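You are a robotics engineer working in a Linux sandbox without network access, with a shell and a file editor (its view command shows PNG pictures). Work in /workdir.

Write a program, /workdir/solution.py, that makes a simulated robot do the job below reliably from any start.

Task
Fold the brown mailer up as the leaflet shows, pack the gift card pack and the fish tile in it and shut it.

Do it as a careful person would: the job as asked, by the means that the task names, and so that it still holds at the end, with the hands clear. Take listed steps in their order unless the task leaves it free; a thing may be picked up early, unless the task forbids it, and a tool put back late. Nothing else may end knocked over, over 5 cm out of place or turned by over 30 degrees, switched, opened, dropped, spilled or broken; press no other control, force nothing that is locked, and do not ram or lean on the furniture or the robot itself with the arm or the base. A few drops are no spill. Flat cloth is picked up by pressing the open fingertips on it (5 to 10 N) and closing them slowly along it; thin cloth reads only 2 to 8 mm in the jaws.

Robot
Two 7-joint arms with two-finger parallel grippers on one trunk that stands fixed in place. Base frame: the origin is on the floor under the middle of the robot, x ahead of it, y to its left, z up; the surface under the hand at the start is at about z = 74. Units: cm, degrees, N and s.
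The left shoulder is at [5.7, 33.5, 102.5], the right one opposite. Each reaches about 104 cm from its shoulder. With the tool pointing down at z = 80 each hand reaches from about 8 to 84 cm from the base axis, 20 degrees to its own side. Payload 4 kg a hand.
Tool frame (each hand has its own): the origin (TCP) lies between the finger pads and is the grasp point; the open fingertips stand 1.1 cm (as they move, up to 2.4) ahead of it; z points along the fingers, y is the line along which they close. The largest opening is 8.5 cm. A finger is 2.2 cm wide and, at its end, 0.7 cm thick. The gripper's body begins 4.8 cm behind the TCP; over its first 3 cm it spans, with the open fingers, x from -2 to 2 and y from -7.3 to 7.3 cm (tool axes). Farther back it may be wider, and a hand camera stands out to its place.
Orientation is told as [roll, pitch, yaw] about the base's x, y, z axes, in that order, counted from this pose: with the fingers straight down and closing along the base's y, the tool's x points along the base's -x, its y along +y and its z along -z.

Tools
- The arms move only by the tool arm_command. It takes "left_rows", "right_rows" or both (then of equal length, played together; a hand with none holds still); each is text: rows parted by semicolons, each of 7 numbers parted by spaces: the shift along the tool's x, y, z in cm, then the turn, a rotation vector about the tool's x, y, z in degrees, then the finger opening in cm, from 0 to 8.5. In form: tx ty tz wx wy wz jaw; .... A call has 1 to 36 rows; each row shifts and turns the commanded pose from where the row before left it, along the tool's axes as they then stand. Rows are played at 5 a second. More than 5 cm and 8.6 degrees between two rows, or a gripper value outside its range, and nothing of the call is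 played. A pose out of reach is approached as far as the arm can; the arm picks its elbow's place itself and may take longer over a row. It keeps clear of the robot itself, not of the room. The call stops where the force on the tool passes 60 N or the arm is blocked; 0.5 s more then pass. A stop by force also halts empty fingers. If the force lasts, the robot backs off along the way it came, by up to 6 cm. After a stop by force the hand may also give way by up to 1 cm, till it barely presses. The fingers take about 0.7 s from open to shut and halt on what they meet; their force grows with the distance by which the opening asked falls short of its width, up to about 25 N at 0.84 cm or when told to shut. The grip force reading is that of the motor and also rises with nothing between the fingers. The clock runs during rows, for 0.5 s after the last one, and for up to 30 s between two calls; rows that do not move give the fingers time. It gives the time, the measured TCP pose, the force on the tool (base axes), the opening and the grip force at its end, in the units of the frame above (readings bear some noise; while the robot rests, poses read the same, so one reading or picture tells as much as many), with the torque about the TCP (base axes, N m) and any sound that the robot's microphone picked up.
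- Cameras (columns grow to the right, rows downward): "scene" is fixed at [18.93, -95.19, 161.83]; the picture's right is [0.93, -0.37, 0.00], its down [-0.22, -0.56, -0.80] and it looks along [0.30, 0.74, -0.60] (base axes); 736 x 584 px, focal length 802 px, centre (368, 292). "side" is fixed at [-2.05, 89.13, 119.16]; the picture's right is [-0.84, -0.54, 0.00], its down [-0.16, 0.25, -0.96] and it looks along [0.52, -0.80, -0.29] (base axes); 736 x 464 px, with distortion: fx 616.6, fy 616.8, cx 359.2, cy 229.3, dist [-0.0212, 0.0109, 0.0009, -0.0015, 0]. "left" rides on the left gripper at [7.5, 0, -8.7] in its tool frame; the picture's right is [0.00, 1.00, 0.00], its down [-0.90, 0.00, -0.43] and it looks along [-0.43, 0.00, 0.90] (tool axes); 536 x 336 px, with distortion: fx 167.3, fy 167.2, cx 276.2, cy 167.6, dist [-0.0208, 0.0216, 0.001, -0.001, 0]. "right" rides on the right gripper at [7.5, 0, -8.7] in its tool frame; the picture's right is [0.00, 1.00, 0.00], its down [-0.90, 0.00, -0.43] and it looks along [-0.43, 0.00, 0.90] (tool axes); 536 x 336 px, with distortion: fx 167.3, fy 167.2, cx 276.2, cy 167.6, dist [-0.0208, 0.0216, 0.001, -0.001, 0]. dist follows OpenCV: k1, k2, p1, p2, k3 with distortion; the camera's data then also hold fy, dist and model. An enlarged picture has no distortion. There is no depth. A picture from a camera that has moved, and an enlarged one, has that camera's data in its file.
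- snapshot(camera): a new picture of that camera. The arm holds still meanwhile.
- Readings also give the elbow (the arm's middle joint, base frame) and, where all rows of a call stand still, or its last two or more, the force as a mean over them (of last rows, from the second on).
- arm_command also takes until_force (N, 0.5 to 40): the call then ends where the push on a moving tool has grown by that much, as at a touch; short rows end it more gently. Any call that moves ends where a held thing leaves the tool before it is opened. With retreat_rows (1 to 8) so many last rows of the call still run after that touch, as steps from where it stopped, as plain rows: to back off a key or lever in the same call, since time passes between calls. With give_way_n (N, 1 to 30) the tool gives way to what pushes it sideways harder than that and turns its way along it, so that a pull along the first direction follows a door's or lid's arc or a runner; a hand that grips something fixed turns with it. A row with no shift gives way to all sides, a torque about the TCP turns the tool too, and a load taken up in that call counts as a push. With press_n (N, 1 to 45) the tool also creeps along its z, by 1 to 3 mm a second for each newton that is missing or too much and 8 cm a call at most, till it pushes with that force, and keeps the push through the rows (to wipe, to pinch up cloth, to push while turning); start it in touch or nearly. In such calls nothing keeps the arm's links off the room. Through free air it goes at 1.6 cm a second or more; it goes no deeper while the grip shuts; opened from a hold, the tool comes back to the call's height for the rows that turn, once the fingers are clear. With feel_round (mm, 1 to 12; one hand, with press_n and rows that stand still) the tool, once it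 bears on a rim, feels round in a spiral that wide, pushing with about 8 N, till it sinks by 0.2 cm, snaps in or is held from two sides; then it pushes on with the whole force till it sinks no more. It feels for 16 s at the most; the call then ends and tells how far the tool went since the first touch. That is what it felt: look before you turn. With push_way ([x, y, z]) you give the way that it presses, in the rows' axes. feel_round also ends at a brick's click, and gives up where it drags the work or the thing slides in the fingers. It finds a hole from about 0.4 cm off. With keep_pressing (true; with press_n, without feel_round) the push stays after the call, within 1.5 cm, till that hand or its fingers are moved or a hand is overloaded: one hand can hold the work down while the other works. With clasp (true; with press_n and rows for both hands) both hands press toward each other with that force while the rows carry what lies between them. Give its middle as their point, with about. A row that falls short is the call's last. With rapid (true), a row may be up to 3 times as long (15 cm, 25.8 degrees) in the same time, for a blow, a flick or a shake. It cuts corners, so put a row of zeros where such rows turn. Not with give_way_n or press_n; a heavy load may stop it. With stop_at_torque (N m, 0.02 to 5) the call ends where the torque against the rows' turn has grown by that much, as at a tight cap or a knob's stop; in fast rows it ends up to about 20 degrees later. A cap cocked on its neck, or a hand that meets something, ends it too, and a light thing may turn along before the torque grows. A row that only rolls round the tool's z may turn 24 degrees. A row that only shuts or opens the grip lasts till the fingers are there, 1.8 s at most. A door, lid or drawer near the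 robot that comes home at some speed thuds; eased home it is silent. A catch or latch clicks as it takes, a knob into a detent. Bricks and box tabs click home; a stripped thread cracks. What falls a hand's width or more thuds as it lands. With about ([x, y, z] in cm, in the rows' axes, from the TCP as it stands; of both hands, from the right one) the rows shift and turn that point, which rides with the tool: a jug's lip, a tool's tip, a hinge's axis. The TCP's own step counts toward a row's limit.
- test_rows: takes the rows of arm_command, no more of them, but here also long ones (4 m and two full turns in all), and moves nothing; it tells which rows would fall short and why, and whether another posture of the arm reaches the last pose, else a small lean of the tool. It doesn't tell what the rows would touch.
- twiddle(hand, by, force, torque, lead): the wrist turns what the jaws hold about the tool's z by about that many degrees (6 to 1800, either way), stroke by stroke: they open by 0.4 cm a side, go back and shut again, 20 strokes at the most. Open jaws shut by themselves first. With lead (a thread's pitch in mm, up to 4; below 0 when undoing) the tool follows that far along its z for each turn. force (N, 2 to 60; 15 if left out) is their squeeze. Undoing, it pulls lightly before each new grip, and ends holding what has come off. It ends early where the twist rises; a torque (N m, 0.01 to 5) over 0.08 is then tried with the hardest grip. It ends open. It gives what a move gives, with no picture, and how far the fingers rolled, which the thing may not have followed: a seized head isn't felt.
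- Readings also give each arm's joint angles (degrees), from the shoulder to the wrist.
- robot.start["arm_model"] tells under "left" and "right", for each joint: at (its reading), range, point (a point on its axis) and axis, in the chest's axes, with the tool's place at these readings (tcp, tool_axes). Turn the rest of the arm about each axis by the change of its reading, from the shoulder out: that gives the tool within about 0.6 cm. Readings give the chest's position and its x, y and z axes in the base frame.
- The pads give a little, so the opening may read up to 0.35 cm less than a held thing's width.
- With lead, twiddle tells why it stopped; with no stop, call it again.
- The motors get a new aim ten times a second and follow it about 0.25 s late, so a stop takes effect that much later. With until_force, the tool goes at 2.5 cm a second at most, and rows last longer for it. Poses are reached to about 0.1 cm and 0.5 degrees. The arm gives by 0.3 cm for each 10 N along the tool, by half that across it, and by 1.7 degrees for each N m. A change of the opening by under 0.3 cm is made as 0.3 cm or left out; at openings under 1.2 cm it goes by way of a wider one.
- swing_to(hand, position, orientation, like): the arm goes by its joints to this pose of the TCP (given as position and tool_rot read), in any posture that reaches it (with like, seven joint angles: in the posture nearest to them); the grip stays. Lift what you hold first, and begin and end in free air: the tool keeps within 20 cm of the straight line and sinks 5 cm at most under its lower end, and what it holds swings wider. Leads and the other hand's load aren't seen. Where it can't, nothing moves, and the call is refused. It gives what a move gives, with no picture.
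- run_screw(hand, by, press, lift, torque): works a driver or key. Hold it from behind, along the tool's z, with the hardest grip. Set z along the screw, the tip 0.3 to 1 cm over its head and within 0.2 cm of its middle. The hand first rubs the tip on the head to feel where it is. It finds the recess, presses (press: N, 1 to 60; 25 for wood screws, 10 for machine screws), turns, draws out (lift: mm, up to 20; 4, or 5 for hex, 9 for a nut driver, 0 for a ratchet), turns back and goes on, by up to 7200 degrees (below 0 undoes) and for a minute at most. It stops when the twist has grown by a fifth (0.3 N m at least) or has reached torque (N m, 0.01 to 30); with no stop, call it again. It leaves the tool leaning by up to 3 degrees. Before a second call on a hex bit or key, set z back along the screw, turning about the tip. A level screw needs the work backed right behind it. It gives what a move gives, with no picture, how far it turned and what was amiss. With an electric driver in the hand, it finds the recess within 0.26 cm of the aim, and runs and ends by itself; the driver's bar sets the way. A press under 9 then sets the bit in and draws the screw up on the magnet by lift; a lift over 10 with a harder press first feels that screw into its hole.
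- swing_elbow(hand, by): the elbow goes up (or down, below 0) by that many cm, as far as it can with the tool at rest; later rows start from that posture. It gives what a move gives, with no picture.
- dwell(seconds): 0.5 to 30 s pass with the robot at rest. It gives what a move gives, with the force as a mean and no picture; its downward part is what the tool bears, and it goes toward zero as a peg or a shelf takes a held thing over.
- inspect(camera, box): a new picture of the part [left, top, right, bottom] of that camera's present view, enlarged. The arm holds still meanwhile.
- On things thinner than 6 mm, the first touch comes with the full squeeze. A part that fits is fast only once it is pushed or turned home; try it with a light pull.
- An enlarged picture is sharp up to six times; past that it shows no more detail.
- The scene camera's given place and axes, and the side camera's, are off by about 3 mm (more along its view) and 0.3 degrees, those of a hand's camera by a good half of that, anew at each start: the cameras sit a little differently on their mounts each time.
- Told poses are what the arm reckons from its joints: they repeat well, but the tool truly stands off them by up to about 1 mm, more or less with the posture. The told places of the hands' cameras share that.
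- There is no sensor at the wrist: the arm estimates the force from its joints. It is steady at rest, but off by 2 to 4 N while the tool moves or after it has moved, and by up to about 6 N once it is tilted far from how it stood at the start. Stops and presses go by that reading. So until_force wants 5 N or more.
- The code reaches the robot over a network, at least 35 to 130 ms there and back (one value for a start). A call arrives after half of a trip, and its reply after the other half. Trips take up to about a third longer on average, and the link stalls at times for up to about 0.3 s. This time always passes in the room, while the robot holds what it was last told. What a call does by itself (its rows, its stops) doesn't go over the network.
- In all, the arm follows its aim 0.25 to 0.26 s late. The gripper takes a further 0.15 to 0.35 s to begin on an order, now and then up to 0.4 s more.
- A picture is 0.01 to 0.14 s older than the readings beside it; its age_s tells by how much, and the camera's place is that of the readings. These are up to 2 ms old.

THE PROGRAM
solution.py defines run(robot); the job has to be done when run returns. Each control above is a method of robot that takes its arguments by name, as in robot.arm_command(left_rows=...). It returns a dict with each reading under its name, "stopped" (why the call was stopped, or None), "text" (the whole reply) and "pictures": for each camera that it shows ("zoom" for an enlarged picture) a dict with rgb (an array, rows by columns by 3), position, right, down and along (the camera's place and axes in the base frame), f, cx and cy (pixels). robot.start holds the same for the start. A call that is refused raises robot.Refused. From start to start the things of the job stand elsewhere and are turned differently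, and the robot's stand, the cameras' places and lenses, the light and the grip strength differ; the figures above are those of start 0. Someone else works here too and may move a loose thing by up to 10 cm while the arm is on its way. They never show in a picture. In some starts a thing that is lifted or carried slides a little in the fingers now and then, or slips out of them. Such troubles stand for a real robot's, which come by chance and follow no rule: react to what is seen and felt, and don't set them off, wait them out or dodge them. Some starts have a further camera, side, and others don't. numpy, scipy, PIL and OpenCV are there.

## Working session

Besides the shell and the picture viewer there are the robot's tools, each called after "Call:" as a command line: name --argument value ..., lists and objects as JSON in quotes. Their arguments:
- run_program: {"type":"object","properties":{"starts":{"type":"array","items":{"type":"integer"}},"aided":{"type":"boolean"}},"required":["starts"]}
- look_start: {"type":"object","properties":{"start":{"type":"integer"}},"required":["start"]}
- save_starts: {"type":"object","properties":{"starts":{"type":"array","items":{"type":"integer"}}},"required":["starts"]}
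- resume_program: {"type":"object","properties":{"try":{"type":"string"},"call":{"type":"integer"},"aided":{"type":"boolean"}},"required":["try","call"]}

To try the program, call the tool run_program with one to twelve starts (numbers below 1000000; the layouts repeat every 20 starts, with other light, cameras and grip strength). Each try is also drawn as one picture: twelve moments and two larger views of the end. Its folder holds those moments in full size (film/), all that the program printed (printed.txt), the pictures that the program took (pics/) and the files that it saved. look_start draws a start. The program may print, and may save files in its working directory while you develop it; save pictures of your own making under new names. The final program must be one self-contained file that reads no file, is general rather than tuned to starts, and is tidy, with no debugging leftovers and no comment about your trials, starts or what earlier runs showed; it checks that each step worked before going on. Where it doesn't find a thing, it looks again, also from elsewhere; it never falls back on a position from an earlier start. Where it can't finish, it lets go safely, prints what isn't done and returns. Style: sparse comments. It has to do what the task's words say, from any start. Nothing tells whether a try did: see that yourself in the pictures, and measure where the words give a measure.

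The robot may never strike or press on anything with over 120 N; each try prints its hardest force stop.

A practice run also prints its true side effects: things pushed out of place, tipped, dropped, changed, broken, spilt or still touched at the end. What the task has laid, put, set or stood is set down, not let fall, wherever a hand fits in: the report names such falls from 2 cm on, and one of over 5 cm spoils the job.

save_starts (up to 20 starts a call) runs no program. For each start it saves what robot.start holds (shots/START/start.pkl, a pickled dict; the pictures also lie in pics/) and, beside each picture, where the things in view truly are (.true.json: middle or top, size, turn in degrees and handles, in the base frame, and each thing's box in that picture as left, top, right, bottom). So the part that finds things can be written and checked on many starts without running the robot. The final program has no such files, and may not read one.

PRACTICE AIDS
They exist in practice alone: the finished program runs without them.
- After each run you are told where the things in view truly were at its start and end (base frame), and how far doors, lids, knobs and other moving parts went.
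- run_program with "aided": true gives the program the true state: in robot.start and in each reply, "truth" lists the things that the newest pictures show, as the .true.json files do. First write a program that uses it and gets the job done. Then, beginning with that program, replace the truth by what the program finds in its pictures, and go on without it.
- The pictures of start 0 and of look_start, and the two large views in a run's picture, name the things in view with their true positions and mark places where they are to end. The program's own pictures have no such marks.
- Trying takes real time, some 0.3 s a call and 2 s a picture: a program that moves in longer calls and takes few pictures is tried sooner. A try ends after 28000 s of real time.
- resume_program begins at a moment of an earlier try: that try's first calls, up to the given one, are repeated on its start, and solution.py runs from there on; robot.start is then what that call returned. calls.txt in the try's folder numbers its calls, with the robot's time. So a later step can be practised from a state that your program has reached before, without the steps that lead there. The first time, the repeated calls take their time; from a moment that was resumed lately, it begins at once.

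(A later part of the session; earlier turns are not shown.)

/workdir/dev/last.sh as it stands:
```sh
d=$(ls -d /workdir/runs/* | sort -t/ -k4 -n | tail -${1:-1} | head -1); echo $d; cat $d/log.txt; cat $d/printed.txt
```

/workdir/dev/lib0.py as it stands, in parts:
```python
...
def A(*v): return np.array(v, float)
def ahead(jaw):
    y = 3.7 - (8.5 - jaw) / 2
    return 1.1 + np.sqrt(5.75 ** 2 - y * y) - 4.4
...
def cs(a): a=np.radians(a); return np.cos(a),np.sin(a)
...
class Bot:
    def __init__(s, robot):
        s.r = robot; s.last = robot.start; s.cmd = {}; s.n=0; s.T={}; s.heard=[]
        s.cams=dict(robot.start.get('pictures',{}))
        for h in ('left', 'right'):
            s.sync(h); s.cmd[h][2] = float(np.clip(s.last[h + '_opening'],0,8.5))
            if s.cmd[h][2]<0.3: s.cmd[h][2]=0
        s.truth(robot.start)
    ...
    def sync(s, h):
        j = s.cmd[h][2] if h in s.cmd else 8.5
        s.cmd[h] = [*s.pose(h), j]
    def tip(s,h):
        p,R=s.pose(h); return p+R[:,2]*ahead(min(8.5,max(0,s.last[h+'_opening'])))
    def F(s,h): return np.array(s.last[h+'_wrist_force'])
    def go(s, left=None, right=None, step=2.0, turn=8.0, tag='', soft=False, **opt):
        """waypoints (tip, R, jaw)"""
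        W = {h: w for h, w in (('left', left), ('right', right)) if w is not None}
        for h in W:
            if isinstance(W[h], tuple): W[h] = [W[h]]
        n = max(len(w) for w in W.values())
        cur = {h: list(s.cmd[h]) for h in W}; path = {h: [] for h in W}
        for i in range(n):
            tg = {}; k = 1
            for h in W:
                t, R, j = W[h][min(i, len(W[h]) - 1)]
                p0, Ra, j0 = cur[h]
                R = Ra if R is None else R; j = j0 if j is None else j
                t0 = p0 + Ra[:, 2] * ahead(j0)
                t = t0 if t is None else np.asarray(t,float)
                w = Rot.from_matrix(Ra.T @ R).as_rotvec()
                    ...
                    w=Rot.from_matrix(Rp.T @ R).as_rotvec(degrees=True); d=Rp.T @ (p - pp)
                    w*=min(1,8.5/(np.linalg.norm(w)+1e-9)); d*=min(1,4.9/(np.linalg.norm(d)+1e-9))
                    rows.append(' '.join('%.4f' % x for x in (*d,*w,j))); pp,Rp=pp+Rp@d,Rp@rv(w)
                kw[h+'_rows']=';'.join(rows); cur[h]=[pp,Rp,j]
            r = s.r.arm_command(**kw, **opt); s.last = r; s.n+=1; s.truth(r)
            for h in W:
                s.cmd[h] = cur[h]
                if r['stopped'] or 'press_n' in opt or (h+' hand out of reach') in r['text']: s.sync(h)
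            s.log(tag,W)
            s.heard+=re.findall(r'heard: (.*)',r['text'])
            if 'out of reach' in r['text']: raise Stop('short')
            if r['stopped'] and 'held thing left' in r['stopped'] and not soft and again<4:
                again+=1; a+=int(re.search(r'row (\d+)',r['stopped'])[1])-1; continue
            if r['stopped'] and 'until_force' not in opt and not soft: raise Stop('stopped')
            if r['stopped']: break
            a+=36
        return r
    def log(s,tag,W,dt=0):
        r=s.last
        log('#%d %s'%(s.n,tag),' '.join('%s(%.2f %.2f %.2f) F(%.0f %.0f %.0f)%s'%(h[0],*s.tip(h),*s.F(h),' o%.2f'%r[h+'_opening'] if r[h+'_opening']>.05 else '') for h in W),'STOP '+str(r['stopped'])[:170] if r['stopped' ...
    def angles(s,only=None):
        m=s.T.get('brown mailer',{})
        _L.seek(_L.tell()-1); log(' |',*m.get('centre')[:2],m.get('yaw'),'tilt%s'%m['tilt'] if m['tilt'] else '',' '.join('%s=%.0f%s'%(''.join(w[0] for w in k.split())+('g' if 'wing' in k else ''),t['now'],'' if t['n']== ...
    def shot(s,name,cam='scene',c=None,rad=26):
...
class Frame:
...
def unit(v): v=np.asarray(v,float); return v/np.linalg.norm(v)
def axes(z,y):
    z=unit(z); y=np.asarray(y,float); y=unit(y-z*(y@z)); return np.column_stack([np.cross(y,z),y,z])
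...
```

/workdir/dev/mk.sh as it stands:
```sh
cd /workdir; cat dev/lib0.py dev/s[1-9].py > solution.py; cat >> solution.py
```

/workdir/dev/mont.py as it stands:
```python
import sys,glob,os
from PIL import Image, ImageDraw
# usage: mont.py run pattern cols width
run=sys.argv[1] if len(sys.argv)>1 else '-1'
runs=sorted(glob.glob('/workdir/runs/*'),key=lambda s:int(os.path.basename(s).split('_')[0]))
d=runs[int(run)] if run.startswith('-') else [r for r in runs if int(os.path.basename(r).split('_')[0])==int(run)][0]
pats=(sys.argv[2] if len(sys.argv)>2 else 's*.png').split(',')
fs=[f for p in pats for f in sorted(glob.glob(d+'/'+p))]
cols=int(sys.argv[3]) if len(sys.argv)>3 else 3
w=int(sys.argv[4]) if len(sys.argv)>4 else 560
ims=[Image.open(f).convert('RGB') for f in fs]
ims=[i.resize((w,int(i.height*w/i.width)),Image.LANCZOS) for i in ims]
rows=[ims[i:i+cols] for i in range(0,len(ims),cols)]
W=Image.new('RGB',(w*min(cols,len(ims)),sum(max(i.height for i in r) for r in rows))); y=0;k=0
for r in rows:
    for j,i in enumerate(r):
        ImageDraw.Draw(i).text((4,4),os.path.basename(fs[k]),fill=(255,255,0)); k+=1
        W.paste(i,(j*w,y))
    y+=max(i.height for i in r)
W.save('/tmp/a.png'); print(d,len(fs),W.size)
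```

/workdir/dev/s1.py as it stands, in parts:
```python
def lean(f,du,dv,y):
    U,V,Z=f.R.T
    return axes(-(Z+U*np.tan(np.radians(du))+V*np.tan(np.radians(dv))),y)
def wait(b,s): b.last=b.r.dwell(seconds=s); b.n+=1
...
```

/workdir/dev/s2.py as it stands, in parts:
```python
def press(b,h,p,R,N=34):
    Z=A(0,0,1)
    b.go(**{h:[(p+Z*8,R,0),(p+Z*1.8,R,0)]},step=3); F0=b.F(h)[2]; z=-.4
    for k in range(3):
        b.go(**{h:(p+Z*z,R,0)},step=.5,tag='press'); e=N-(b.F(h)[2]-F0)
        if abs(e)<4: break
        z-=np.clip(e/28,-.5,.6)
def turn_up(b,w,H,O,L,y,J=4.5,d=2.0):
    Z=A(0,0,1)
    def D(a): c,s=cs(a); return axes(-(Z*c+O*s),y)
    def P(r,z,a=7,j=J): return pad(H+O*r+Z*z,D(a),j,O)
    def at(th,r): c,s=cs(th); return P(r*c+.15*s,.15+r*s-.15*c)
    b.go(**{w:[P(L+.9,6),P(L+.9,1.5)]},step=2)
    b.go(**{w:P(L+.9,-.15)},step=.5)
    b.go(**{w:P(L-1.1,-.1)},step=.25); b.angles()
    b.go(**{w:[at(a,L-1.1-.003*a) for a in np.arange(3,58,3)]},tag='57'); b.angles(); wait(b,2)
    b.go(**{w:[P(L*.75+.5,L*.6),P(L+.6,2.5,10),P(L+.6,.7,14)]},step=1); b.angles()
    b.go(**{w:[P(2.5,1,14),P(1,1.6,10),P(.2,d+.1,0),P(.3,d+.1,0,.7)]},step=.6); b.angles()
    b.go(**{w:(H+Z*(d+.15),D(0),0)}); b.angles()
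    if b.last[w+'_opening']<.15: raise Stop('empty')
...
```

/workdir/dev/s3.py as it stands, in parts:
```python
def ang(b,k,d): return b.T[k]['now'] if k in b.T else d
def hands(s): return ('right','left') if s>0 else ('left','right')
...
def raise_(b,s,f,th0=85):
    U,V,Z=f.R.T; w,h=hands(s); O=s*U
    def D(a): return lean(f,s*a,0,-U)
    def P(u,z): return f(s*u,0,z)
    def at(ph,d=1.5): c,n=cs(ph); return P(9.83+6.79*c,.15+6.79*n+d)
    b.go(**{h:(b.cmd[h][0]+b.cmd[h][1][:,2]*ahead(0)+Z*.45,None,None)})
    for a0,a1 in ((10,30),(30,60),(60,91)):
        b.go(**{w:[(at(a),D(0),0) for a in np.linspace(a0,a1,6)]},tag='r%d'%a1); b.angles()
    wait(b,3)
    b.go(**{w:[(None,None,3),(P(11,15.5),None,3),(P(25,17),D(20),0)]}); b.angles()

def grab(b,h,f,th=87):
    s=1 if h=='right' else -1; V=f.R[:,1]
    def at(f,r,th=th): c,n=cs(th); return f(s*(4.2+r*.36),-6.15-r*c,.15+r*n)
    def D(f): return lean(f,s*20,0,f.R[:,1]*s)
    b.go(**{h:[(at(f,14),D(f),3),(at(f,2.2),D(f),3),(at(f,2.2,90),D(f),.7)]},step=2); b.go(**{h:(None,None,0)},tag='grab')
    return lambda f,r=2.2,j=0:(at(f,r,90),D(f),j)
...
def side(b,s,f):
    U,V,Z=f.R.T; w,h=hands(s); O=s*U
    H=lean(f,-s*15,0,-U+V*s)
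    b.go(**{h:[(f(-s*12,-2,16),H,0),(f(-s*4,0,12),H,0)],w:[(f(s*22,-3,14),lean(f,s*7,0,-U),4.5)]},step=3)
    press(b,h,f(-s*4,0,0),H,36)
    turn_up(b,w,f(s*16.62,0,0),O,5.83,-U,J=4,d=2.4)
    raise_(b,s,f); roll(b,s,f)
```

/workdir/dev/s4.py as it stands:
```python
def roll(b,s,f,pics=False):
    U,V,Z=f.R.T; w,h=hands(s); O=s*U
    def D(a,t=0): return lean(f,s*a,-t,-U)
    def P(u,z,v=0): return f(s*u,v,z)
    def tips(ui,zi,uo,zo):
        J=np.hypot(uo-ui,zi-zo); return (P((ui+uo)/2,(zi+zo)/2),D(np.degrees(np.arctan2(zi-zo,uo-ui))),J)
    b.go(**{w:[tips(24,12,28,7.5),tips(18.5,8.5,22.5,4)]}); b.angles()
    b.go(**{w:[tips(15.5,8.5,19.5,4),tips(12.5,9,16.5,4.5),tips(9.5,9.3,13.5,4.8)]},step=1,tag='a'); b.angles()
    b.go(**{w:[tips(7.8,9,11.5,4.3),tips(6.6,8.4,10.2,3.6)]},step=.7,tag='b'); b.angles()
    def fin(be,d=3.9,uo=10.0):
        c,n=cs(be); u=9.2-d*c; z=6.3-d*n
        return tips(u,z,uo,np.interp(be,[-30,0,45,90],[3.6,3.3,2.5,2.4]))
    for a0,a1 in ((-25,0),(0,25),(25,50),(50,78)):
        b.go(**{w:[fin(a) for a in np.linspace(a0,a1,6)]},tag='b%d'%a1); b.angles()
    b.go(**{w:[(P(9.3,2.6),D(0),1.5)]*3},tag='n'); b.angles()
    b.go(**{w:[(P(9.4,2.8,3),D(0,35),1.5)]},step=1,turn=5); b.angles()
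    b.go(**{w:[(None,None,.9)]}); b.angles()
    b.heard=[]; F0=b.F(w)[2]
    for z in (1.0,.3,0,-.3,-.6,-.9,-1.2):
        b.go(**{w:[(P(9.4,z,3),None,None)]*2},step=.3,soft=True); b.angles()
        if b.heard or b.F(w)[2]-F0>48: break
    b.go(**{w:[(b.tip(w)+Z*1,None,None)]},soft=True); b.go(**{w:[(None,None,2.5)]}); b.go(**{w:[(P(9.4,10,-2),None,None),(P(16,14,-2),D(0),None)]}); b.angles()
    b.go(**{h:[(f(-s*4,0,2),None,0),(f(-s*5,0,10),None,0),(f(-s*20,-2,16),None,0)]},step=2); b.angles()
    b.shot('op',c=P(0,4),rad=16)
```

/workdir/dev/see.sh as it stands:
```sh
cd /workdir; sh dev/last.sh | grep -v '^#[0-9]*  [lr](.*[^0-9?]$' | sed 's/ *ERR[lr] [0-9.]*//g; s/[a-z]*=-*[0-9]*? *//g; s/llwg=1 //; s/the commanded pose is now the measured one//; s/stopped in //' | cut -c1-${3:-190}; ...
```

View /tmp/a.png

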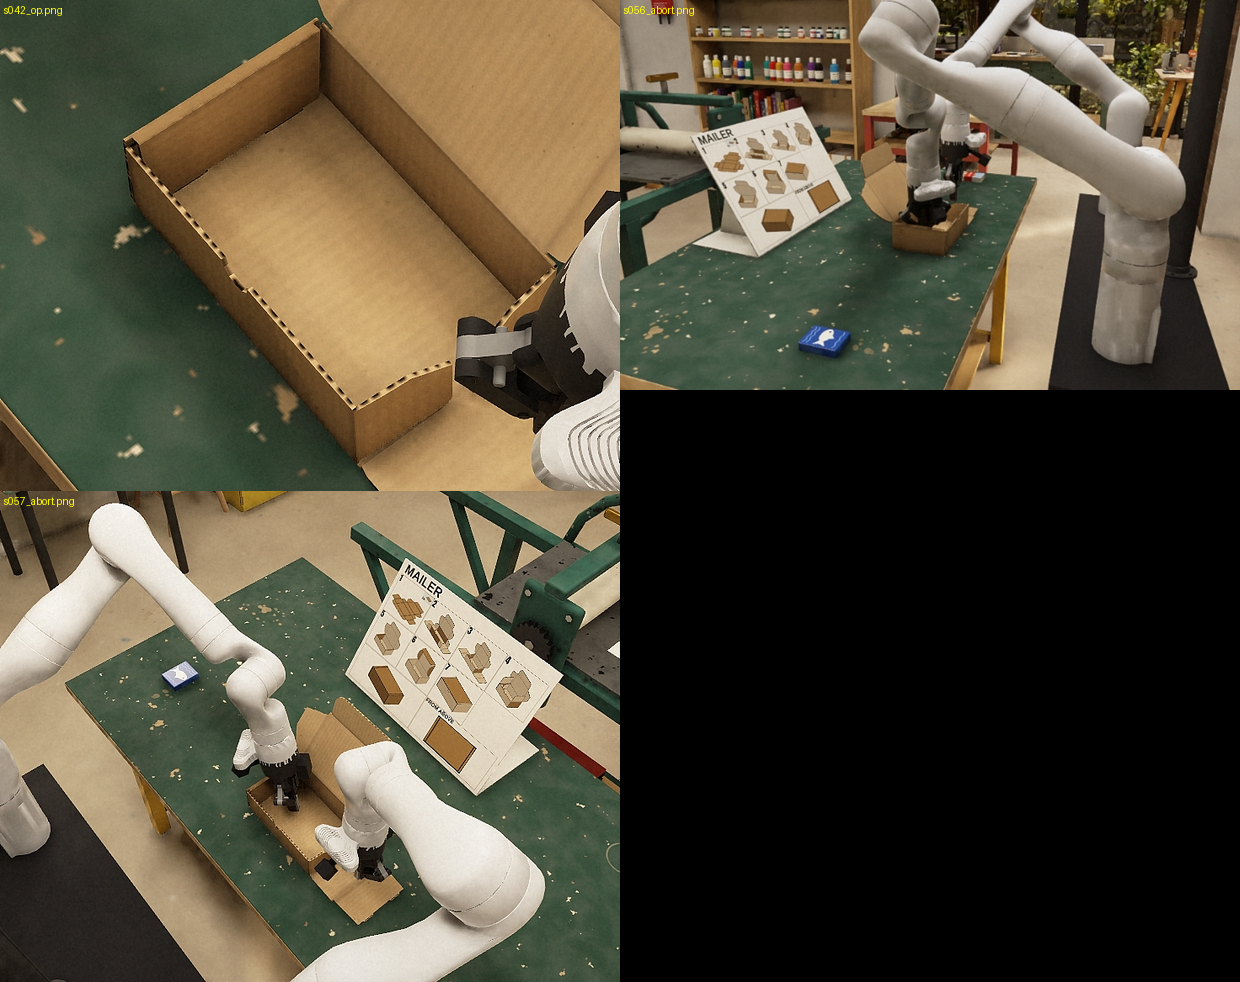

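```bash
cd /workdir; python3 - <<'EOF'
s=open('dev/lib0.py').read()
s=s.replace("            s.log(tag,W)\n","""            s.log(tag,W)
            if r['stopped']:
                s.sync('left'); s.sync('right')
                if s.holder and s.holder[0] not in W: s.bear(*s.holder)
""")
s=s.replace("s.heard=[]","s.heard=[]; s.holder=None")
s=s.replace("    def log(s,tag","""    def bear(s,h,N,F0):
        s.holder=None
        for k in range(5):
            e=N-(s.F(h)[2]-F0)
            if abs(e)<4: break
            p,R,j=s.cmd[h]; s.go(**{h:(p+R[:,2]*ahead(j)-A(0,0,np.clip(e/25,-.6,.8)),None,None)},step=.4,tag='bear',soft=True)
        s.holder=(h,N,F0)
    def log(s,tag""")
s=s.replace("        n = max(len(w) for w in W.values())\n","        n = max(len(w) for w in W.values())\n        if s.holder and s.holder[0] in W: s.holder=None\n")
open('dev/lib0.py','w').write(s)
s=open('dev/s2.py').read()
a=s.index("    for k in range(3):"); b=s.index("def turn_up")
s=s[:a]+"    b.go(**{h:(p+Z*z,R,0)},step=.5,tag='press'); b.bear(h,N,F0)\n"+s[b:]
open('dev/s2.py','w').write(s)
s=open('dev/s3.py').read()
s=s.replace("b.go(**{h:(b.cmd[h][0]+b.cmd[h][1][:,2]*ahead(0)+Z*.45,None,None)})","b.bear(h,26,b.holder[2])")
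open('dev/s3.py','w').write(s)
s=open('dev/s4.py').read()
s=s.replace("    b.go(**{w:[(b.tip(w)+Z*1,","    H=b.holder; b.bear(w,36,F0); b.holder=H; b.angles(); wait(b,4); b.angles()\n    b.go(**{w:[(b.tip(w)+Z*1,")
open('dev/s4.py','w').write(s)
EOF
sh dev/mk.sh <<'EOF'
def main(b):
    for s in (-1,1):
        f=Frame(b); side(b,s,f)
EOF
```

```text
(no output)
```

Call:
resume_program --try "040_start19" --call 105 --aided true

```text
start 19: the program ran to its end; ended at 466 s after 89 calls; force stops 0; side effects: none; picture: runs/050_start19/film.png
truly, at the start (base frame, cm): brown mailer middle [42.6, 3.7, 74.1], turned -90.0 degrees; gift card pack middle [72.9, -19.5, 74.8], turned 13.0 degrees; brown mailer inside top [43.0, 3.7, 74.3], turned -90.0 degrees; fish tile middle [68.4, 24.0, 74.8], turned 93.0 degrees; brown mailer right back ear middle [51.7, -8.6, 74.1], turned to 0.0 degrees (shut 90.0, open 0.0); brown mailer right inner wall middle [42.5, -16.0, 74.1], turned to 0.0 degrees (shut 90.0, open 0.0); brown mailer right wall top middle [42.6, -12.6, 74.1], turned to 0.0 degrees (shut 90.0, open 0.0); brown mailer left inner wall middle [42.7, 23.3, 74.1], turned to 0.0 degrees (shut 90.0, open 0.0); brown mailer left back ear middle [51.8, 15.8, 74.1], turned to 0.0 degrees (shut 90.0, open 0.0); brown mailer left wall top middle [42.7, 19.9, 74.1], turned to 0.0 degrees (shut 90.0, open 0.0); brown mailer right outer wall middle [42.6, -9.2, 74.1], turned to 0.0 degrees (shut 90.0, open 0.0); brown mailer left outer wall middle [42.7, 16.6, 74.1], turned to 0.0 degrees (shut 90.0, open 0.0); brown mailer right lid wing middle [61.0, -7.4, 74.1], turned to 0.0 degrees (shut 90.0, open 0.0); brown mailer left lid wing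 middle [61.1, 14.5, 74.1], turned to 0.0 degrees (shut 90.0, open 0.0); brown mailer left front ear middle [33.6, 15.9, 74.1], turned to -0.0 degrees (shut 90.0, open 0.0); brown mailer back wall middle [51.9, 3.6, 74.1], turned to -0.0 degrees (shut 90.0, open 0.0)
truly, at the end (base frame, cm): brown mailer middle [47.7, 0.3, 74.1], turned -90.0 degrees; gift card pack middle [51.7, -50.0, 74.8], turned 90.0 degrees; brown mailer inside top [48.1, 0.3, 74.3], turned -90.0 degrees; fish tile middle [51.9, 48.0, 74.8], turned 90.0 degrees; brown mailer right wall top middle [47.8, -9.2, 80.3], turned to 79.5 degrees (shut 90.0, open 0.0); brown mailer right front ear middle [44.3, -9.2, 77.1], turned to 89.5 degrees (shut 90.0, open 0.0); brown mailer right outer wall middle [47.8, -9.5, 77.2], turned to 89.6 degrees (shut 90.0, open 0.0); brown mailer right inner wall middle [47.7, -8.8, 77.4], turned to 99.8 degrees (shut 90.0, open 0.0); brown mailer right lid wing middle [57.6, -10.6, 85.2], turned to 0.3 degrees (shut 90.0, open 0.0); brown mailer left lid wing middle [57.4, 11.4, 85.2], turned to 0.7 degrees (shut 90.0, open 0.0); brown mailer left wall top middle [47.6, 9.8, 80.3], turned to 83.4 degrees (shut 90.0, open 0.0); brown mailer right back ear middle [51.2, -9.2, 77.1], turned to 89.5 degrees (shut 90.0, open 0.0); brown mailer left outer wall middle [47.6, 10.2, 77.2], turned to 89.6 degrees (shut 90.0, open 0.0); brown mailer left inner wall middle [47.6, 9.5, 77.3], turned to 95.9 degrees (shut 90.0, open 0.0); brown mailer left front ear middle [44.1, 9.8, 77.1], turned to 89.5 degrees (shut 90.0, open 0.0); brown mailer left back ear middle [51.0, 9.9, 77.1], turned to 89.5 degrees (shut 90.0, open 0.0)
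truly, parts that move: brown mailer right back ear turns from 90 (shut) to 0 (open) degrees: 0 at the start, 0 to 90.2 on the way, 89.5 at the end; brown mailer right inner wall turns from 90 (shut) to 0 (open) degrees: 0 at the start, 0 to 132.4 on the way, 99.8 at the end; brown mailer right wall top turns from 90 (shut) to 0 (open) degrees: 0 at the start, -3.3 to 81.1 on the way, 79.5 at the end; brown mailer left inner wall turns from 90 (shut) to 0 (open) degrees: 0 at the start, 0 to 123.6 on the way, 95.9 at the end; brown mailer left back ear turns from 90 (shut) to 0 (open) degrees: 0 at the start, 0 to 90.7 on the way, 89.5 at the end; brown mailer left wall top turns from 90 (shut) to 0 (open) degrees: 0 at the start, -3.2 to 83.4 on the way, 83.4 at the end; brown mailer right outer wall turns from 90 (shut) to 0 (open) degrees: 0 at the start, -0.1 to 90.5 on the way, 89.6 at the end; brown mailer left outer wall turns from 90 (shut) to 0 (open) degrees: 0 at the start, -0.1 to 90.4 on the way, 89.6 at the end
```

```bash
sh /workdir/dev/see.sh 2 620 250 | tail -n +21
```

```text
#24 b50 l(46.19 8.36 77.19) F(1 -0 4) o3.53 | 46.3 0.1 -90.0  bw=78 fw=86 lbe=90 lfe=90 liw=124 low=90 lwt=14 rbe=82 rfe=87 row=1 
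#25 b78 l(46.22 8.74 76.78) F(2 -6 4) o2.73 | 46.3 0.1 -90.0  bw=79 fw=86 lbe=90 lfe=90 liw=120 low=90 lwt=31 rbe=82 rfe=87 row=1 
#26 n l(46.18 8.98 76.73) F(1 -4 0) o2.27 | 46.3 0.2 -90.0  bw=79 fw=86 lbe=90 lfe=90 liw=119 low=90 lwt=39 rbe=82 rfe=87 row=1 
#27  l(48.51 9.30 77.20) F(-11 3 11) o1.89 | 47.2 0.1 -95.0  bw=81 fw=86 lbe=90 lfe=90 liw=116 low=90 lwt=50 rbe=82 rfe=87 row=1 
#28  l(48.68 9.49 77.07) F(-9 6 9) o1.33 | 47.3 0.1 -95.0  bw=82 fw=86 lbe=90 lfe=90 liw=123 low=90 lwt=53 rbe=82 rfe=87 row=1 
#29  l(49.29 9.53 75.91) F(-4 8 18) o1.15 | 47.3 0.1 -95.0  bw=82 fw=86 lbe=90 lfe=90 liw=120 low=90 lwt=59 rbe=82 rfe=87 row=1 
#30  l(49.39 9.50 75.41) F(-3 8 22) o1.15 | 47.3 0.1 -95.0  bw=82 fw=86 lbe=90 lfe=90 liw=120 low=90 lwt=60 rbe=82 rfe=87 row=1 
#31  l(49.39 9.50 75.37) F(-4 8 27) o1.15 | 47.3 0.1 -95.0  bw=82 fw=86 lbe=90 lfe=90 liw=119 low=90 lwt=60 rbe=82 rfe=87 row=1 
#32  l(49.40 9.52 75.32) F(-6 9 34) o1.15 | 47.3 0.1 -95.0  bw=82 fw=86 lbe=90 lfe=90 liw=118 low=90 lwt=61 rbe=82 rfe=87 row=1 
#33  l(49.39 9.51 75.29) F(-6 10 38) o1.15 | 47.3 0.1 -95.0  bw=83 fw=86 lbe=90 lfe=90 liw=117 low=90 lwt=63 rbe=82 rfe=87 row=1 
#34  l(49.36 9.49 75.25) F(-7 10 44) o1.15 | 47.3 0.1 -95.0  bw=83 fw=86 lbe=90 lfe=90 liw=115 low=90 lwt=65 rbe=82 rfe=87 row=1 
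#35  l(49.36 9.50 75.21) F(-9 10 49) o1.15 | 47.3 0.1 -95.0  bw=83 fw=86 lbe=90 lfe=90 liw=112 low=90 lwt=68 rbe=82 rfe=87 row=1 
#36 bear l(49.38 9.48 75.19) F(-8 10 45) o1.15 | 47.3 0.1 -95.0  bw=83 fw=86 lbe=90 lfe=90 liw=110 low=90 lwt=70 rbe=82 rfe=87 row=1 | 47.3 0.1 -95.0  
#38  l(49.07 9.48 75.64) F(-3 0 -3) o1.12
#39  l(49.43 9.45 76.08) F(0 1 -1) o2.52
#40  l(44.26 16.00 88.02) F(1 1 -0) o2.52 | 47.1 0.1 -95.0  bw=88 fw=88 lfe=90 liw=100 low=90 lwt=79 l=-35 rbe=82 rfe=87 row=1 
#41  r(44.29 -19.95 90.06) F(-1 1 2)   | 46.9 0.1 -95.0  lbe=90 lfe=90 liw=100 low=90 lwt=79 rbe=82 rfe=87 
#46 press l(47.50 3.78 74.66) F(-1 -3 18)
#47 bear l(47.56 3.68 74.51) F(-2 -2 26)
#48 bear l(47.58 3.62 74.45) F(-3 -3 32)
#49  r(45.06 -21.21 75.83) F(-0 0 2) o3.92
#50  r(45.09 -21.17 74.25) F(-0 2 4) o3.92
#51  r(45.22 -20.06 74.26) F(-3 -13 4) o4.09 | 47.1 0.2 -94.0  bw=88 fw=88 lbe=90 lfe=90 liw=96 low=90 lwt=83 rbe=82 rfe=87 
#52 57 r(45.33 -18.00 78.57) F(-3 -14 13) o4.13 | 47.1 0.4 -94.0  bw=88 fw=88 lbe=90 lfe=90 liw=96 low=90 lwt=83 rbe=82 rfe=87 riw=41 rwt=7 
#54  r(45.08 -20.91 75.22) F(-1 2 3) o3.92 | 47.1 0.4 -94.0  bw=88 fw=88 lbe=90 lfe=90 liw=96 low=90 lwt=83 rbe=82 rfe=87 riw=20 row=0 rwt=1 
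#55  r(45.47 -16.23 76.61) F(-1 5 1) o0.77 | 47.2 0.6 -94.0  bw=88 fw=88 lbe=90 lfe=90 liw=96 low=90 lwt=83 rbe=82 rfe=87 riw=63 row=9 rwt=10 
#56  r(45.53 -15.79 76.74) F(0 9 1) o0.28 | 47.2 0.6 -94.0  bw=88 fw=88 lbe=90 lfe=90 liw=96 low=90 lwt=83 rbe=82 rfe=87 riw=69 row=10 rwt=10 
#57 bear l(47.77 3.93 74.40) F(1 0 27)
#58 r30 r(45.58 -15.13 78.96) F(0 5 -5) o0.32 | 47.2 0.5 -94.0 tilt1 bw=88 fw=88 lbe=90 lfe=90 liw=96 low=90 lwt=83 rbe=82 rfe=87 riw=55 row=26 rwt=7 
#59 r60 r(45.71 -13.04 81.42) F(-2 2 -4) o0.32 | 47.2 0.5 -94.0 tilt1 bw=88 fw=88 lbe=90 lfe=90 liw=96 low=90 lwt=83 rbe=86 rfe=87 riw=33 row=54 rwt=2 
#60 r91 r(46.00 -9.61 82.35) F(-3 -1 -3) o0.32 | 47.2 0.5 -94.0  bw=88 fw=88 lbe=90 lfe=90 liw=96 low=90 lwt=83 rbe=89 rfe=89 riw=7 row=86 rwt=-3 
#62  r(44.82 -24.76 91.13) F(0 1 2) | 47.2 0.5 -94.0  bw=88 fw=88 lbe=90 lfe=90 liw=96 low=90 lwt=83 l=-35 rbe=84 rfe=87 riw=27 
#63  r(45.17 -20.30 80.34) F(-1 -0 2) o6.05 | 47.2 0.5 -94.0  bw=88 fw=88 lbe=90 lfe=90 liw=96 low=90 lwt=83 l=-35 rfe=87 riw=27 row=46 rwt=1 
#64 a r(45.88 -11.31 81.09) F(-0 -0 1) o6.05 | 47.2 0.5 -94.0  bw=88 fw=88 lbe=90 lfe=90 liw=96 low=90 lwt=83 rbe=89 rfe=89 riw=33 row=81 rwt=3 
#65 b r(46.17 -8.36 80.09) F(-1 -3 3) o6.05 | 47.2 0.5 -94.0  bw=88 fw=88 lbe=90 lfe=90 liw=96 low=90 lwt=83 rbe=90 rfe=90 riw=50 row=90 rwt=9 
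#66 b0 r(46.23 -7.55 78.87) F(0 1 4) o5.63 | 47.2 0.5 -94.0  bw=88 fw=88 lbe=90 lfe=90 liw=96 low=90 lwt=83 rbe=90 rfe=90 riw=85 row=90 rwt=14 
#67 b25 r(46.28 -7.70 77.88) F(-1 2 4) o4.76 | 47.2 0.5 -94.0  bw=88 fw=88 lbe=90 lfe=90 liw=96 low=90 lwt=83 rbe=90 rfe=90 riw=110 row=90 rwt=12 
#68 b50 r(46.22 -8.06 77.01) F(0 4 3) o3.46 | 47.2 0.5 -94.0  bw=88 fw=88 lbe=90 lfe=90 liw=96 low=90 lwt=83 rbe=89 rfe=89 riw=132 row=89 rwt=10 
#69 b78 r(46.14 -8.46 76.64) F(2 10 3) o1.75 | 47.2 0.5 -94.0  bw=88 fw=88 lbe=90 lfe=90 liw=96 low=90 lwt=83 rbe=90 rfe=90 riw=132 row=90 rwt=32 
#70 n r(46.12 -8.57 76.60) F(4 11 -2) o1.61 | 47.2 0.5 -94.0  bw=88 fw=88 lbe=90 lfe=90 liw=96 low=90 lwt=83 rbe=90 rfe=90 riw=130 row=90 rwt=37 
#71  r(46.71 -8.91 76.61) F(-0 1 3) o1.57 STOP row 3 (right hand): the held thing left the tool; 
#72 bear l(47.86 3.60 74.42) F(-3 4 16)  
#73 bear l(47.85 3.60 74.41) F(-4 5 24)
#74  r(48.73 -9.25 76.97) F(-8 2 6) o1.65 | 48.0 0.0 -89.0  bw=88 fw=88 lbe=90 lfe=90 liw=96 low=90 lwt=83 rbe=90 rfe=90 riw=127 row=90 rwt=42 
#75  r(48.77 -9.36 76.86) F(-6 -1 5) o1.33 | 48.0 0.0 -89.0  bw=88 fw=88 lbe=90 lfe=90 liw=96 low=90 lwt=83 rbe=90 rfe=90 riw=125 row=90 rwt=50 
#76  r(49.16 -9.45 75.92) F(-6 -4 21) o1.15 | 48.0 0.1 -89.0  bw=88 fw=88 lbe=90 lfe=90 liw=96 low=90 lwt=83 rbe=90 rfe=90 riw=121 row=90 rwt=59 
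#77  r(49.24 -9.45 75.41) F(-4 -6 24) o1.15 | 48.0 0.1 -89.0  bw=88 fw=88 lbe=90 lfe=90 liw=96 low=90 lwt=83 rbe=90 rfe=90 riw=120 row=90 rwt=60 
#78  r(49.24 -9.45 75.37) F(-6 -6 30) o1.15 | 48.0 0.1 -89.0  bw=88 fw=88 lbe=90 lfe=90 liw=96 low=90 lwt=83 rbe=90 rfe=90 riw=119 row=90 rwt=60 
#79  r(49.25 -9.43 75.31) F(-8 -7 36) o1.15 | 48.0 0.1 -89.0  bw=88 fw=88 lbe=90 lfe=90 liw=96 low=90 lwt=83 rbe=90 rfe=90 riw=118 row=90 rwt=61 
#80  r(49.24 -9.43 75.26) F(-9 -8 42) o1.15 | 48.0 0.1 -89.0  bw=88 fw=88 lbe=90 lfe=90 liw=96 low=90 lwt=83 rbe=90 rfe=90 riw=116 row=90 rwt=64 
#81  r(49.21 -9.43 75.22) F(-10 -8 46) o1.19 | 48.0 0.1 -89.0  bw=88 fw=88 lbe=90 lfe=90 liw=96 low=90 lwt=83 rbe=90 rfe=90 riw=112 row=90 rwt=67 
#82  r(49.23 -9.42 75.14) F(-11 -10 53) o1.19 | 48.1 0.1 -89.0  bw=88 fw=88 lbe=90 lfe=90 liw=96 low=90 lwt=83 rbe=90 rfe=90 riw=107 row=90 rwt=73 
#83 bear r(49.23 -9.42 75.10) F(-8 -7 42) o1.19 | 48.1 0.1 -89.0  bw=88 fw=88 lbe=90 lfe=90 liw=96 low=90 lwt=83 rbe=90 rfe=90 riw=105 row=90 rwt=75 | 48.1 0.1 -89.0  
#85  r(49.06 -9.33 75.60) F(-3 -2 -6) o1.12
#86  r(49.30 -9.22 76.03) F(-0 1 3) o2.52
#87  r(43.54 -15.58 87.95) F(-1 1 2) o2.52 | 47.9 0.1 -90.0  bw=89 fw=89 lbe=90 lfe=90 liw=96 low=90 lwt=83 l=-35 rbe=90 riw=100 row=90 rwt=80 
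#88  l(46.66 20.26 89.80) F(2 0 -0)   | 47.7 0.3 -90.0  lbe=90 lfe=90 liw=96 low=90 lwt=83 rbe=90 rfe=90 riw=100 row=90 rwt=80 
194 465.9 s inspect
/workdir/runs/050_start19 2 (1240, 491)
```

View /tmp/a.png

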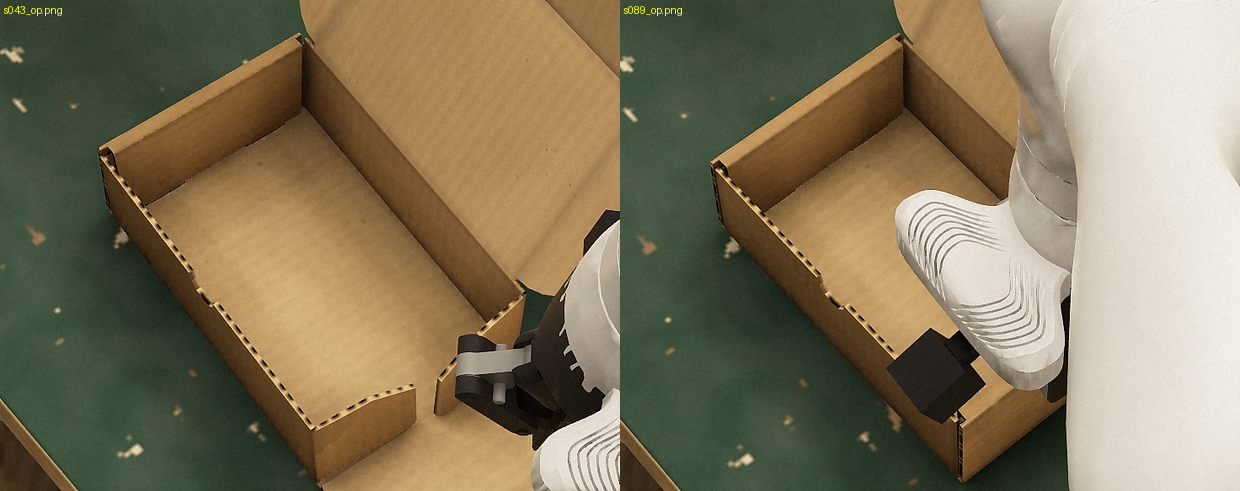

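```bash
cd /workdir; cat > dev/s6.py <<'EOF'
def lidf(f,al):
    U,V,Z=f.R.T; c,s=cs(al); e=V*s+Z*c; n=-V*c+Z*s
    return (lambda u,l,d: f(u,6.15,6.23)+U*u*0+e*l+n*d),e,n
def wing(b,s,f,al0,al=22,top=160):
    U,V,Z=f.R.T; w,h=hands(s); O=s*U
    def H(a,l,j,d=0):
        L,e,n=lidf(f,a); c,sn=cs(20); return (L(s*(.5-(l-10.5)*.36),l,d),axes(-(e*c-O*sn),n*s),j)
    b.go(**{h:[(f(-s*12,8,28),H(al,0,0)[1],5),(H(al0,20,5,1.5)[0],H(al,0,0)[1],5),(H(al0,11,5,.8)[0],H(al,0,0)[1],5)],w:(f(s*24,4,20),lean(f,s*35,0,V*s),0)},step=2.5); b.angles()
    b.go(**{h:[(H(al0,10.5,2)[0],None,2),(H(al0,10.5,2)[0],None,.7)]},step=1); b.go(**{h:(None,None,0)}); b.angles()
    b.go(**{h:H(al,10.5,0)},step=1); b.angles()
    L,e,n=lidf(f,al)
    def at(a,r=4.0,off=.8):
        c,sn=cs(a); t=np.radians(np.interp(a,[40,130],[0,38]))
        return (L(s*(8.7+r*c+off*sn),7.2,r*sn-off*c),axes(-(unit(e*.7+O*.7)*np.cos(t)+n*np.sin(t)),-n*s),0)
    b.go(**{w:[at(-25,8),at(-25)]}); b.angles()
    for a0,a1 in ((-20,30),(30,90),(90,130),(130,top)):
        b.go(**{w:[at(a) for a in np.linspace(a0,a1,8)]},tag='w%d'%a1); b.angles()
    b.shot('ob',c=L(0,7,0),rad=18,cam='side')
    wait(b,5)
    b.go(**{w:[at(a) for a in np.linspace(top,70,6)]+[(f(s*22,4,18),None,0)]}); b.angles()
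    b.go(**{h:[(None,None,3),H(al,20,3,1),(f(-s*18,6,26),lean(f,-s*20,0,-V*s),0)]}); b.angles()
EOF
sh dev/mk.sh <<'EOF'
def main(b):
    f0=Frame(b); g=grab(b,'right',f0,89); f=Frame(c=A(42,0,0),yaw=-90)
    b.go(right=g(f)); b.go(right=[g(f,2.2,3),g(f,14,3),(f(22,-4,20),lean(f,20,0,f.R[:,1]),0)]); b.angles()
    wing(b,1,f,36)
    f=Frame(b); wing(b,-1,f,90-ang(b,'back wall',89)-ang(b,'lid',-25))
    b.shot('end',c=f(0,5,8),rad=20)
EOF
```

```text
(no output)
```

Call:
resume_program --try "050_start19" --call 194 --aided true

```text
start 19: the program ran to its end; ended at 547 s after 33 calls; force stops 0; side effects: none; picture: runs/051_start19/film.png
truly, at the start (base frame, cm): brown mailer middle [42.6, 3.7, 74.1], turned -90.0 degrees; gift card pack middle [72.9, -19.5, 74.8], turned 13.0 degrees; brown mailer inside top [43.0, 3.7, 74.3], turned -90.0 degrees; fish tile middle [68.4, 24.0, 74.8], turned 93.0 degrees; brown mailer right back ear middle [51.7, -8.6, 74.1], turned to 0.0 degrees (shut 90.0, open 0.0); brown mailer right inner wall middle [42.5, -16.0, 74.1], turned to 0.0 degrees (shut 90.0, open 0.0); brown mailer right wall top middle [42.6, -12.6, 74.1], turned to 0.0 degrees (shut 90.0, open 0.0); brown mailer left inner wall middle [42.7, 23.3, 74.1], turned to 0.0 degrees (shut 90.0, open 0.0); brown mailer left back ear middle [51.8, 15.8, 74.1], turned to 0.0 degrees (shut 90.0, open 0.0); brown mailer left wall top middle [42.7, 19.9, 74.1], turned to 0.0 degrees (shut 90.0, open 0.0); brown mailer right outer wall middle [42.6, -9.2, 74.1], turned to 0.0 degrees (shut 90.0, open 0.0); brown mailer left outer wall middle [42.7, 16.6, 74.1], turned to 0.0 degrees (shut 90.0, open 0.0); brown mailer right lid wing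 middle [61.0, -7.4, 74.1], turned to 0.0 degrees (shut 90.0, open 0.0); brown mailer left lid wing middle [61.1, 14.5, 74.1], turned to 0.0 degrees (shut 90.0, open 0.0); brown mailer left front ear middle [33.6, 15.9, 74.1], turned to -0.0 degrees (shut 90.0, open 0.0); brown mailer back wall middle [51.9, 3.6, 74.1], turned to -0.0 degrees (shut 90.0, open 0.0)
truly, at the end (base frame, cm): brown mailer middle [40.0, 0.0, 74.1], turned -90.0 degrees; gift card pack middle [51.7, -50.0, 74.8], turned 90.0 degrees; brown mailer inside top [40.4, 0.0, 74.3], turned -90.0 degrees; fish tile middle [51.9, 48.0, 74.8], turned 90.0 degrees; brown mailer left lid wing middle [47.3, 8.5, 86.6], turned to 94.4 degrees (shut 90.0, open 0.0); brown mailer right lid wing middle [47.3, -8.5, 86.6], turned to 94.5 degrees (shut 90.0, open 0.0); brown mailer left wall top middle [40.0, 9.5, 80.3], turned to 83.2 degrees (shut 90.0, open 0.0); brown mailer left back ear middle [43.4, 9.5, 77.0], turned to 89.6 degrees (shut 90.0, open 0.0); brown mailer tuck flap middle [52.8, 0.0, 93.1], turned to 20.8 degrees (shut 90.0, open 0.0); brown mailer left outer wall middle [40.0, 9.9, 77.2], turned to 89.6 degrees (shut 90.0, open 0.0); brown mailer left inner wall middle [40.0, 9.2, 77.3], turned to 96.1 degrees (shut 90.0, open 0.0); brown mailer left front ear middle [36.6, 9.6, 77.1], turned to 89.5 degrees (shut 90.0, open 0.0); brown mailer right wall top middle [39.9, -9.5, 80.3], turned to 79.2 degrees (shut 90.0, open 0.0); brown mailer lid middle [49.2, 0.0, 85.4], turned to -31.8 degrees (shut 90.0, open 0.0); brown mailer right outer wall middle [39.9, -9.8, 77.2], turned to 89.6 degrees (shut 90.0, open 0.0); brown mailer right inner wall middle [39.9, -9.1, 77.4], turned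 to 100.0 degrees (shut 90.0, open 0.0)
truly, parts that move: brown mailer right back ear turns from 90 (shut) to 0 (open) degrees: 0 at the start, 0 to 90.2 on the way, 89.6 at the end; brown mailer right inner wall turns from 90 (shut) to 0 (open) degrees: 0 at the start, 0 to 132.4 on the way, 100 at the end; brown mailer right wall top turns from 90 (shut) to 0 (open) degrees: 0 at the start, -3.3 to 81.1 on the way, 79.2 at the end; brown mailer left inner wall turns from 90 (shut) to 0 (open) degrees: 0 at the start, 0 to 123.6 on the way, 96.1 at the end; brown mailer left back ear turns from 90 (shut) to 0 (open) degrees: 0 at the start, 0 to 90.7 on the way, 89.6 at the end; brown mailer left wall top turns from 90 (shut) to 0 (open) degrees: 0 at the start, -3.2 to 83.4 on the way, 83.2 at the end; brown mailer right outer wall turns from 90 (shut) to 0 (open) degrees: 0 at the start, -0.1 to 90.5 on the way, 89.6 at the end; brown mailer left outer wall turns from 90 (shut) to 0 (open) degrees: 0 at the start, -0.1 to 90.4 on the way, 89.6 at the end
```

```bash
sh /workdir/dev/see.sh 3 520 250 | sed -E 's/ [lr](be|fe|iw|ow|wt)=[0-9]+//g; s/ [bf]w=8[89]//g'
```

```text
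/workdir/runs/051_start19
#2 grab r(41.72 -4.76 76.33) F(1 0 2) o0.28  
#4  r(37.97 -21.99 93.88) F(-1 2 0)   | 42.1 0.0 -90.0  l=-35 tf=24
#5  l(54.02 -0.27 89.49) F(2 0 -1) o5.04 r(45.93 -24.01 94.02) F(0 1 1)   | 41.8 -0.1 -90.0  l=-37 tf=26
#7  l(54.35 -0.50 88.87) F(2 1 4) o0.56   | 41.1 0.0 -90.0 tilt3 l=-34 tf=20
#8  l(52.12 -0.48 90.06) F(2 -1 2) o0.35   | 41.1 0.0 -91.0  bw=90 l=-27 tf=7
#9  r(53.08 -12.03 86.02) F(-0 -1 2)   | 41.1 0.0 -91.0  bw=90 l=-27 tf=6
#10 w30 r(49.72 -12.62 87.39) F(3 0 -0)   | 40.9 0.0 -91.0  bw=90 l=-27 rlwg=25 tf=6
#11 w90 r(47.16 -9.58 88.39) F(2 -2 0)   | 40.9 0.1 -91.0  bw=90 l=-27 rlwg=91 tf=6
#12 w130 r(47.44 -6.75 88.29) F(-1 -2 2)   | 41.0 0.1 -91.0  bw=90 fw=90 l=-27 rlwg=132 tf=6
#13 w160 r(48.88 -5.26 87.76) F(-2 0 4)   | 41.0 0.1 -91.0  bw=90 fw=90 l=-27 rlwg=161 tf=6
#17  r(45.96 -22.08 92.05) F(-0 1 1)   | 41.0 0.1 -91.0  bw=90 l=-27 rlwg=94 tf=6
#18  l(48.02 17.99 99.94) F(0 -1 -1)   | 40.9 0.0 -91.0  l=-32 rlwg=94 tf=21
#19  l(45.28 23.88 93.98) F(2 -1 -1) r(52.16 0.13 90.09) F(-0 0 1) o5.00   | 40.8 0.1 -91.0  bw=90 l=-33 rlwg=94 tf=22
#21  r(52.56 0.29 89.39) F(-1 0 4) o0.49   | 40.2 0.1 -91.0 tilt2 bw=90 l=-32 rlwg=94 tf=16
#22  r(51.03 0.31 90.17) F(2 1 4) o0.35   | 40.2 0.1 -91.0  bw=90 l=-26 rlwg=94 tf=6
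#23  l(52.24 11.81 85.92) F(2 -1 -1)   | 40.2 0.1 -91.0  bw=90 l=-26 rlwg=94 tf=5
#24 w30 l(48.83 12.47 87.27) F(5 -1 -2)   | 40.0 0.0 -90.0  bw=90 llwg=26 l=-26 rlwg=94 tf=5
#25 w90 l(46.13 9.47 88.34) F(2 1 -2)   | 40.0 -0.1 -90.0  bw=90 llwg=92 l=-26 rlwg=94 tf=6
#26 w130 l(46.52 6.68 88.18) F(1 2 1)   | 40.1 0.0 -90.0  bw=90 fw=90 llwg=132 l=-26 rlwg=94 tf=6
#27 w160 l(47.88 5.14 87.63) F(-0 2 -0)   | 40.1 0.0 -91.0  bw=90 fw=90 llwg=161 l=-26 rlwg=94 tf=6
#30  l(45.30 21.90 92.02) F(2 -1 -1)   | 40.1 0.0 -90.0  bw=90 llwg=94 l=-26 rlwg=94 tf=5
#31  r(46.52 -18.09 100.11) F(-1 2 2)   | 40.0 0.0 -90.0  llwg=94 l=-32 rlwg=94 tf=21
227 546.7 s inspect
/workdir/runs/051_start19 3 (1560, 412)
```

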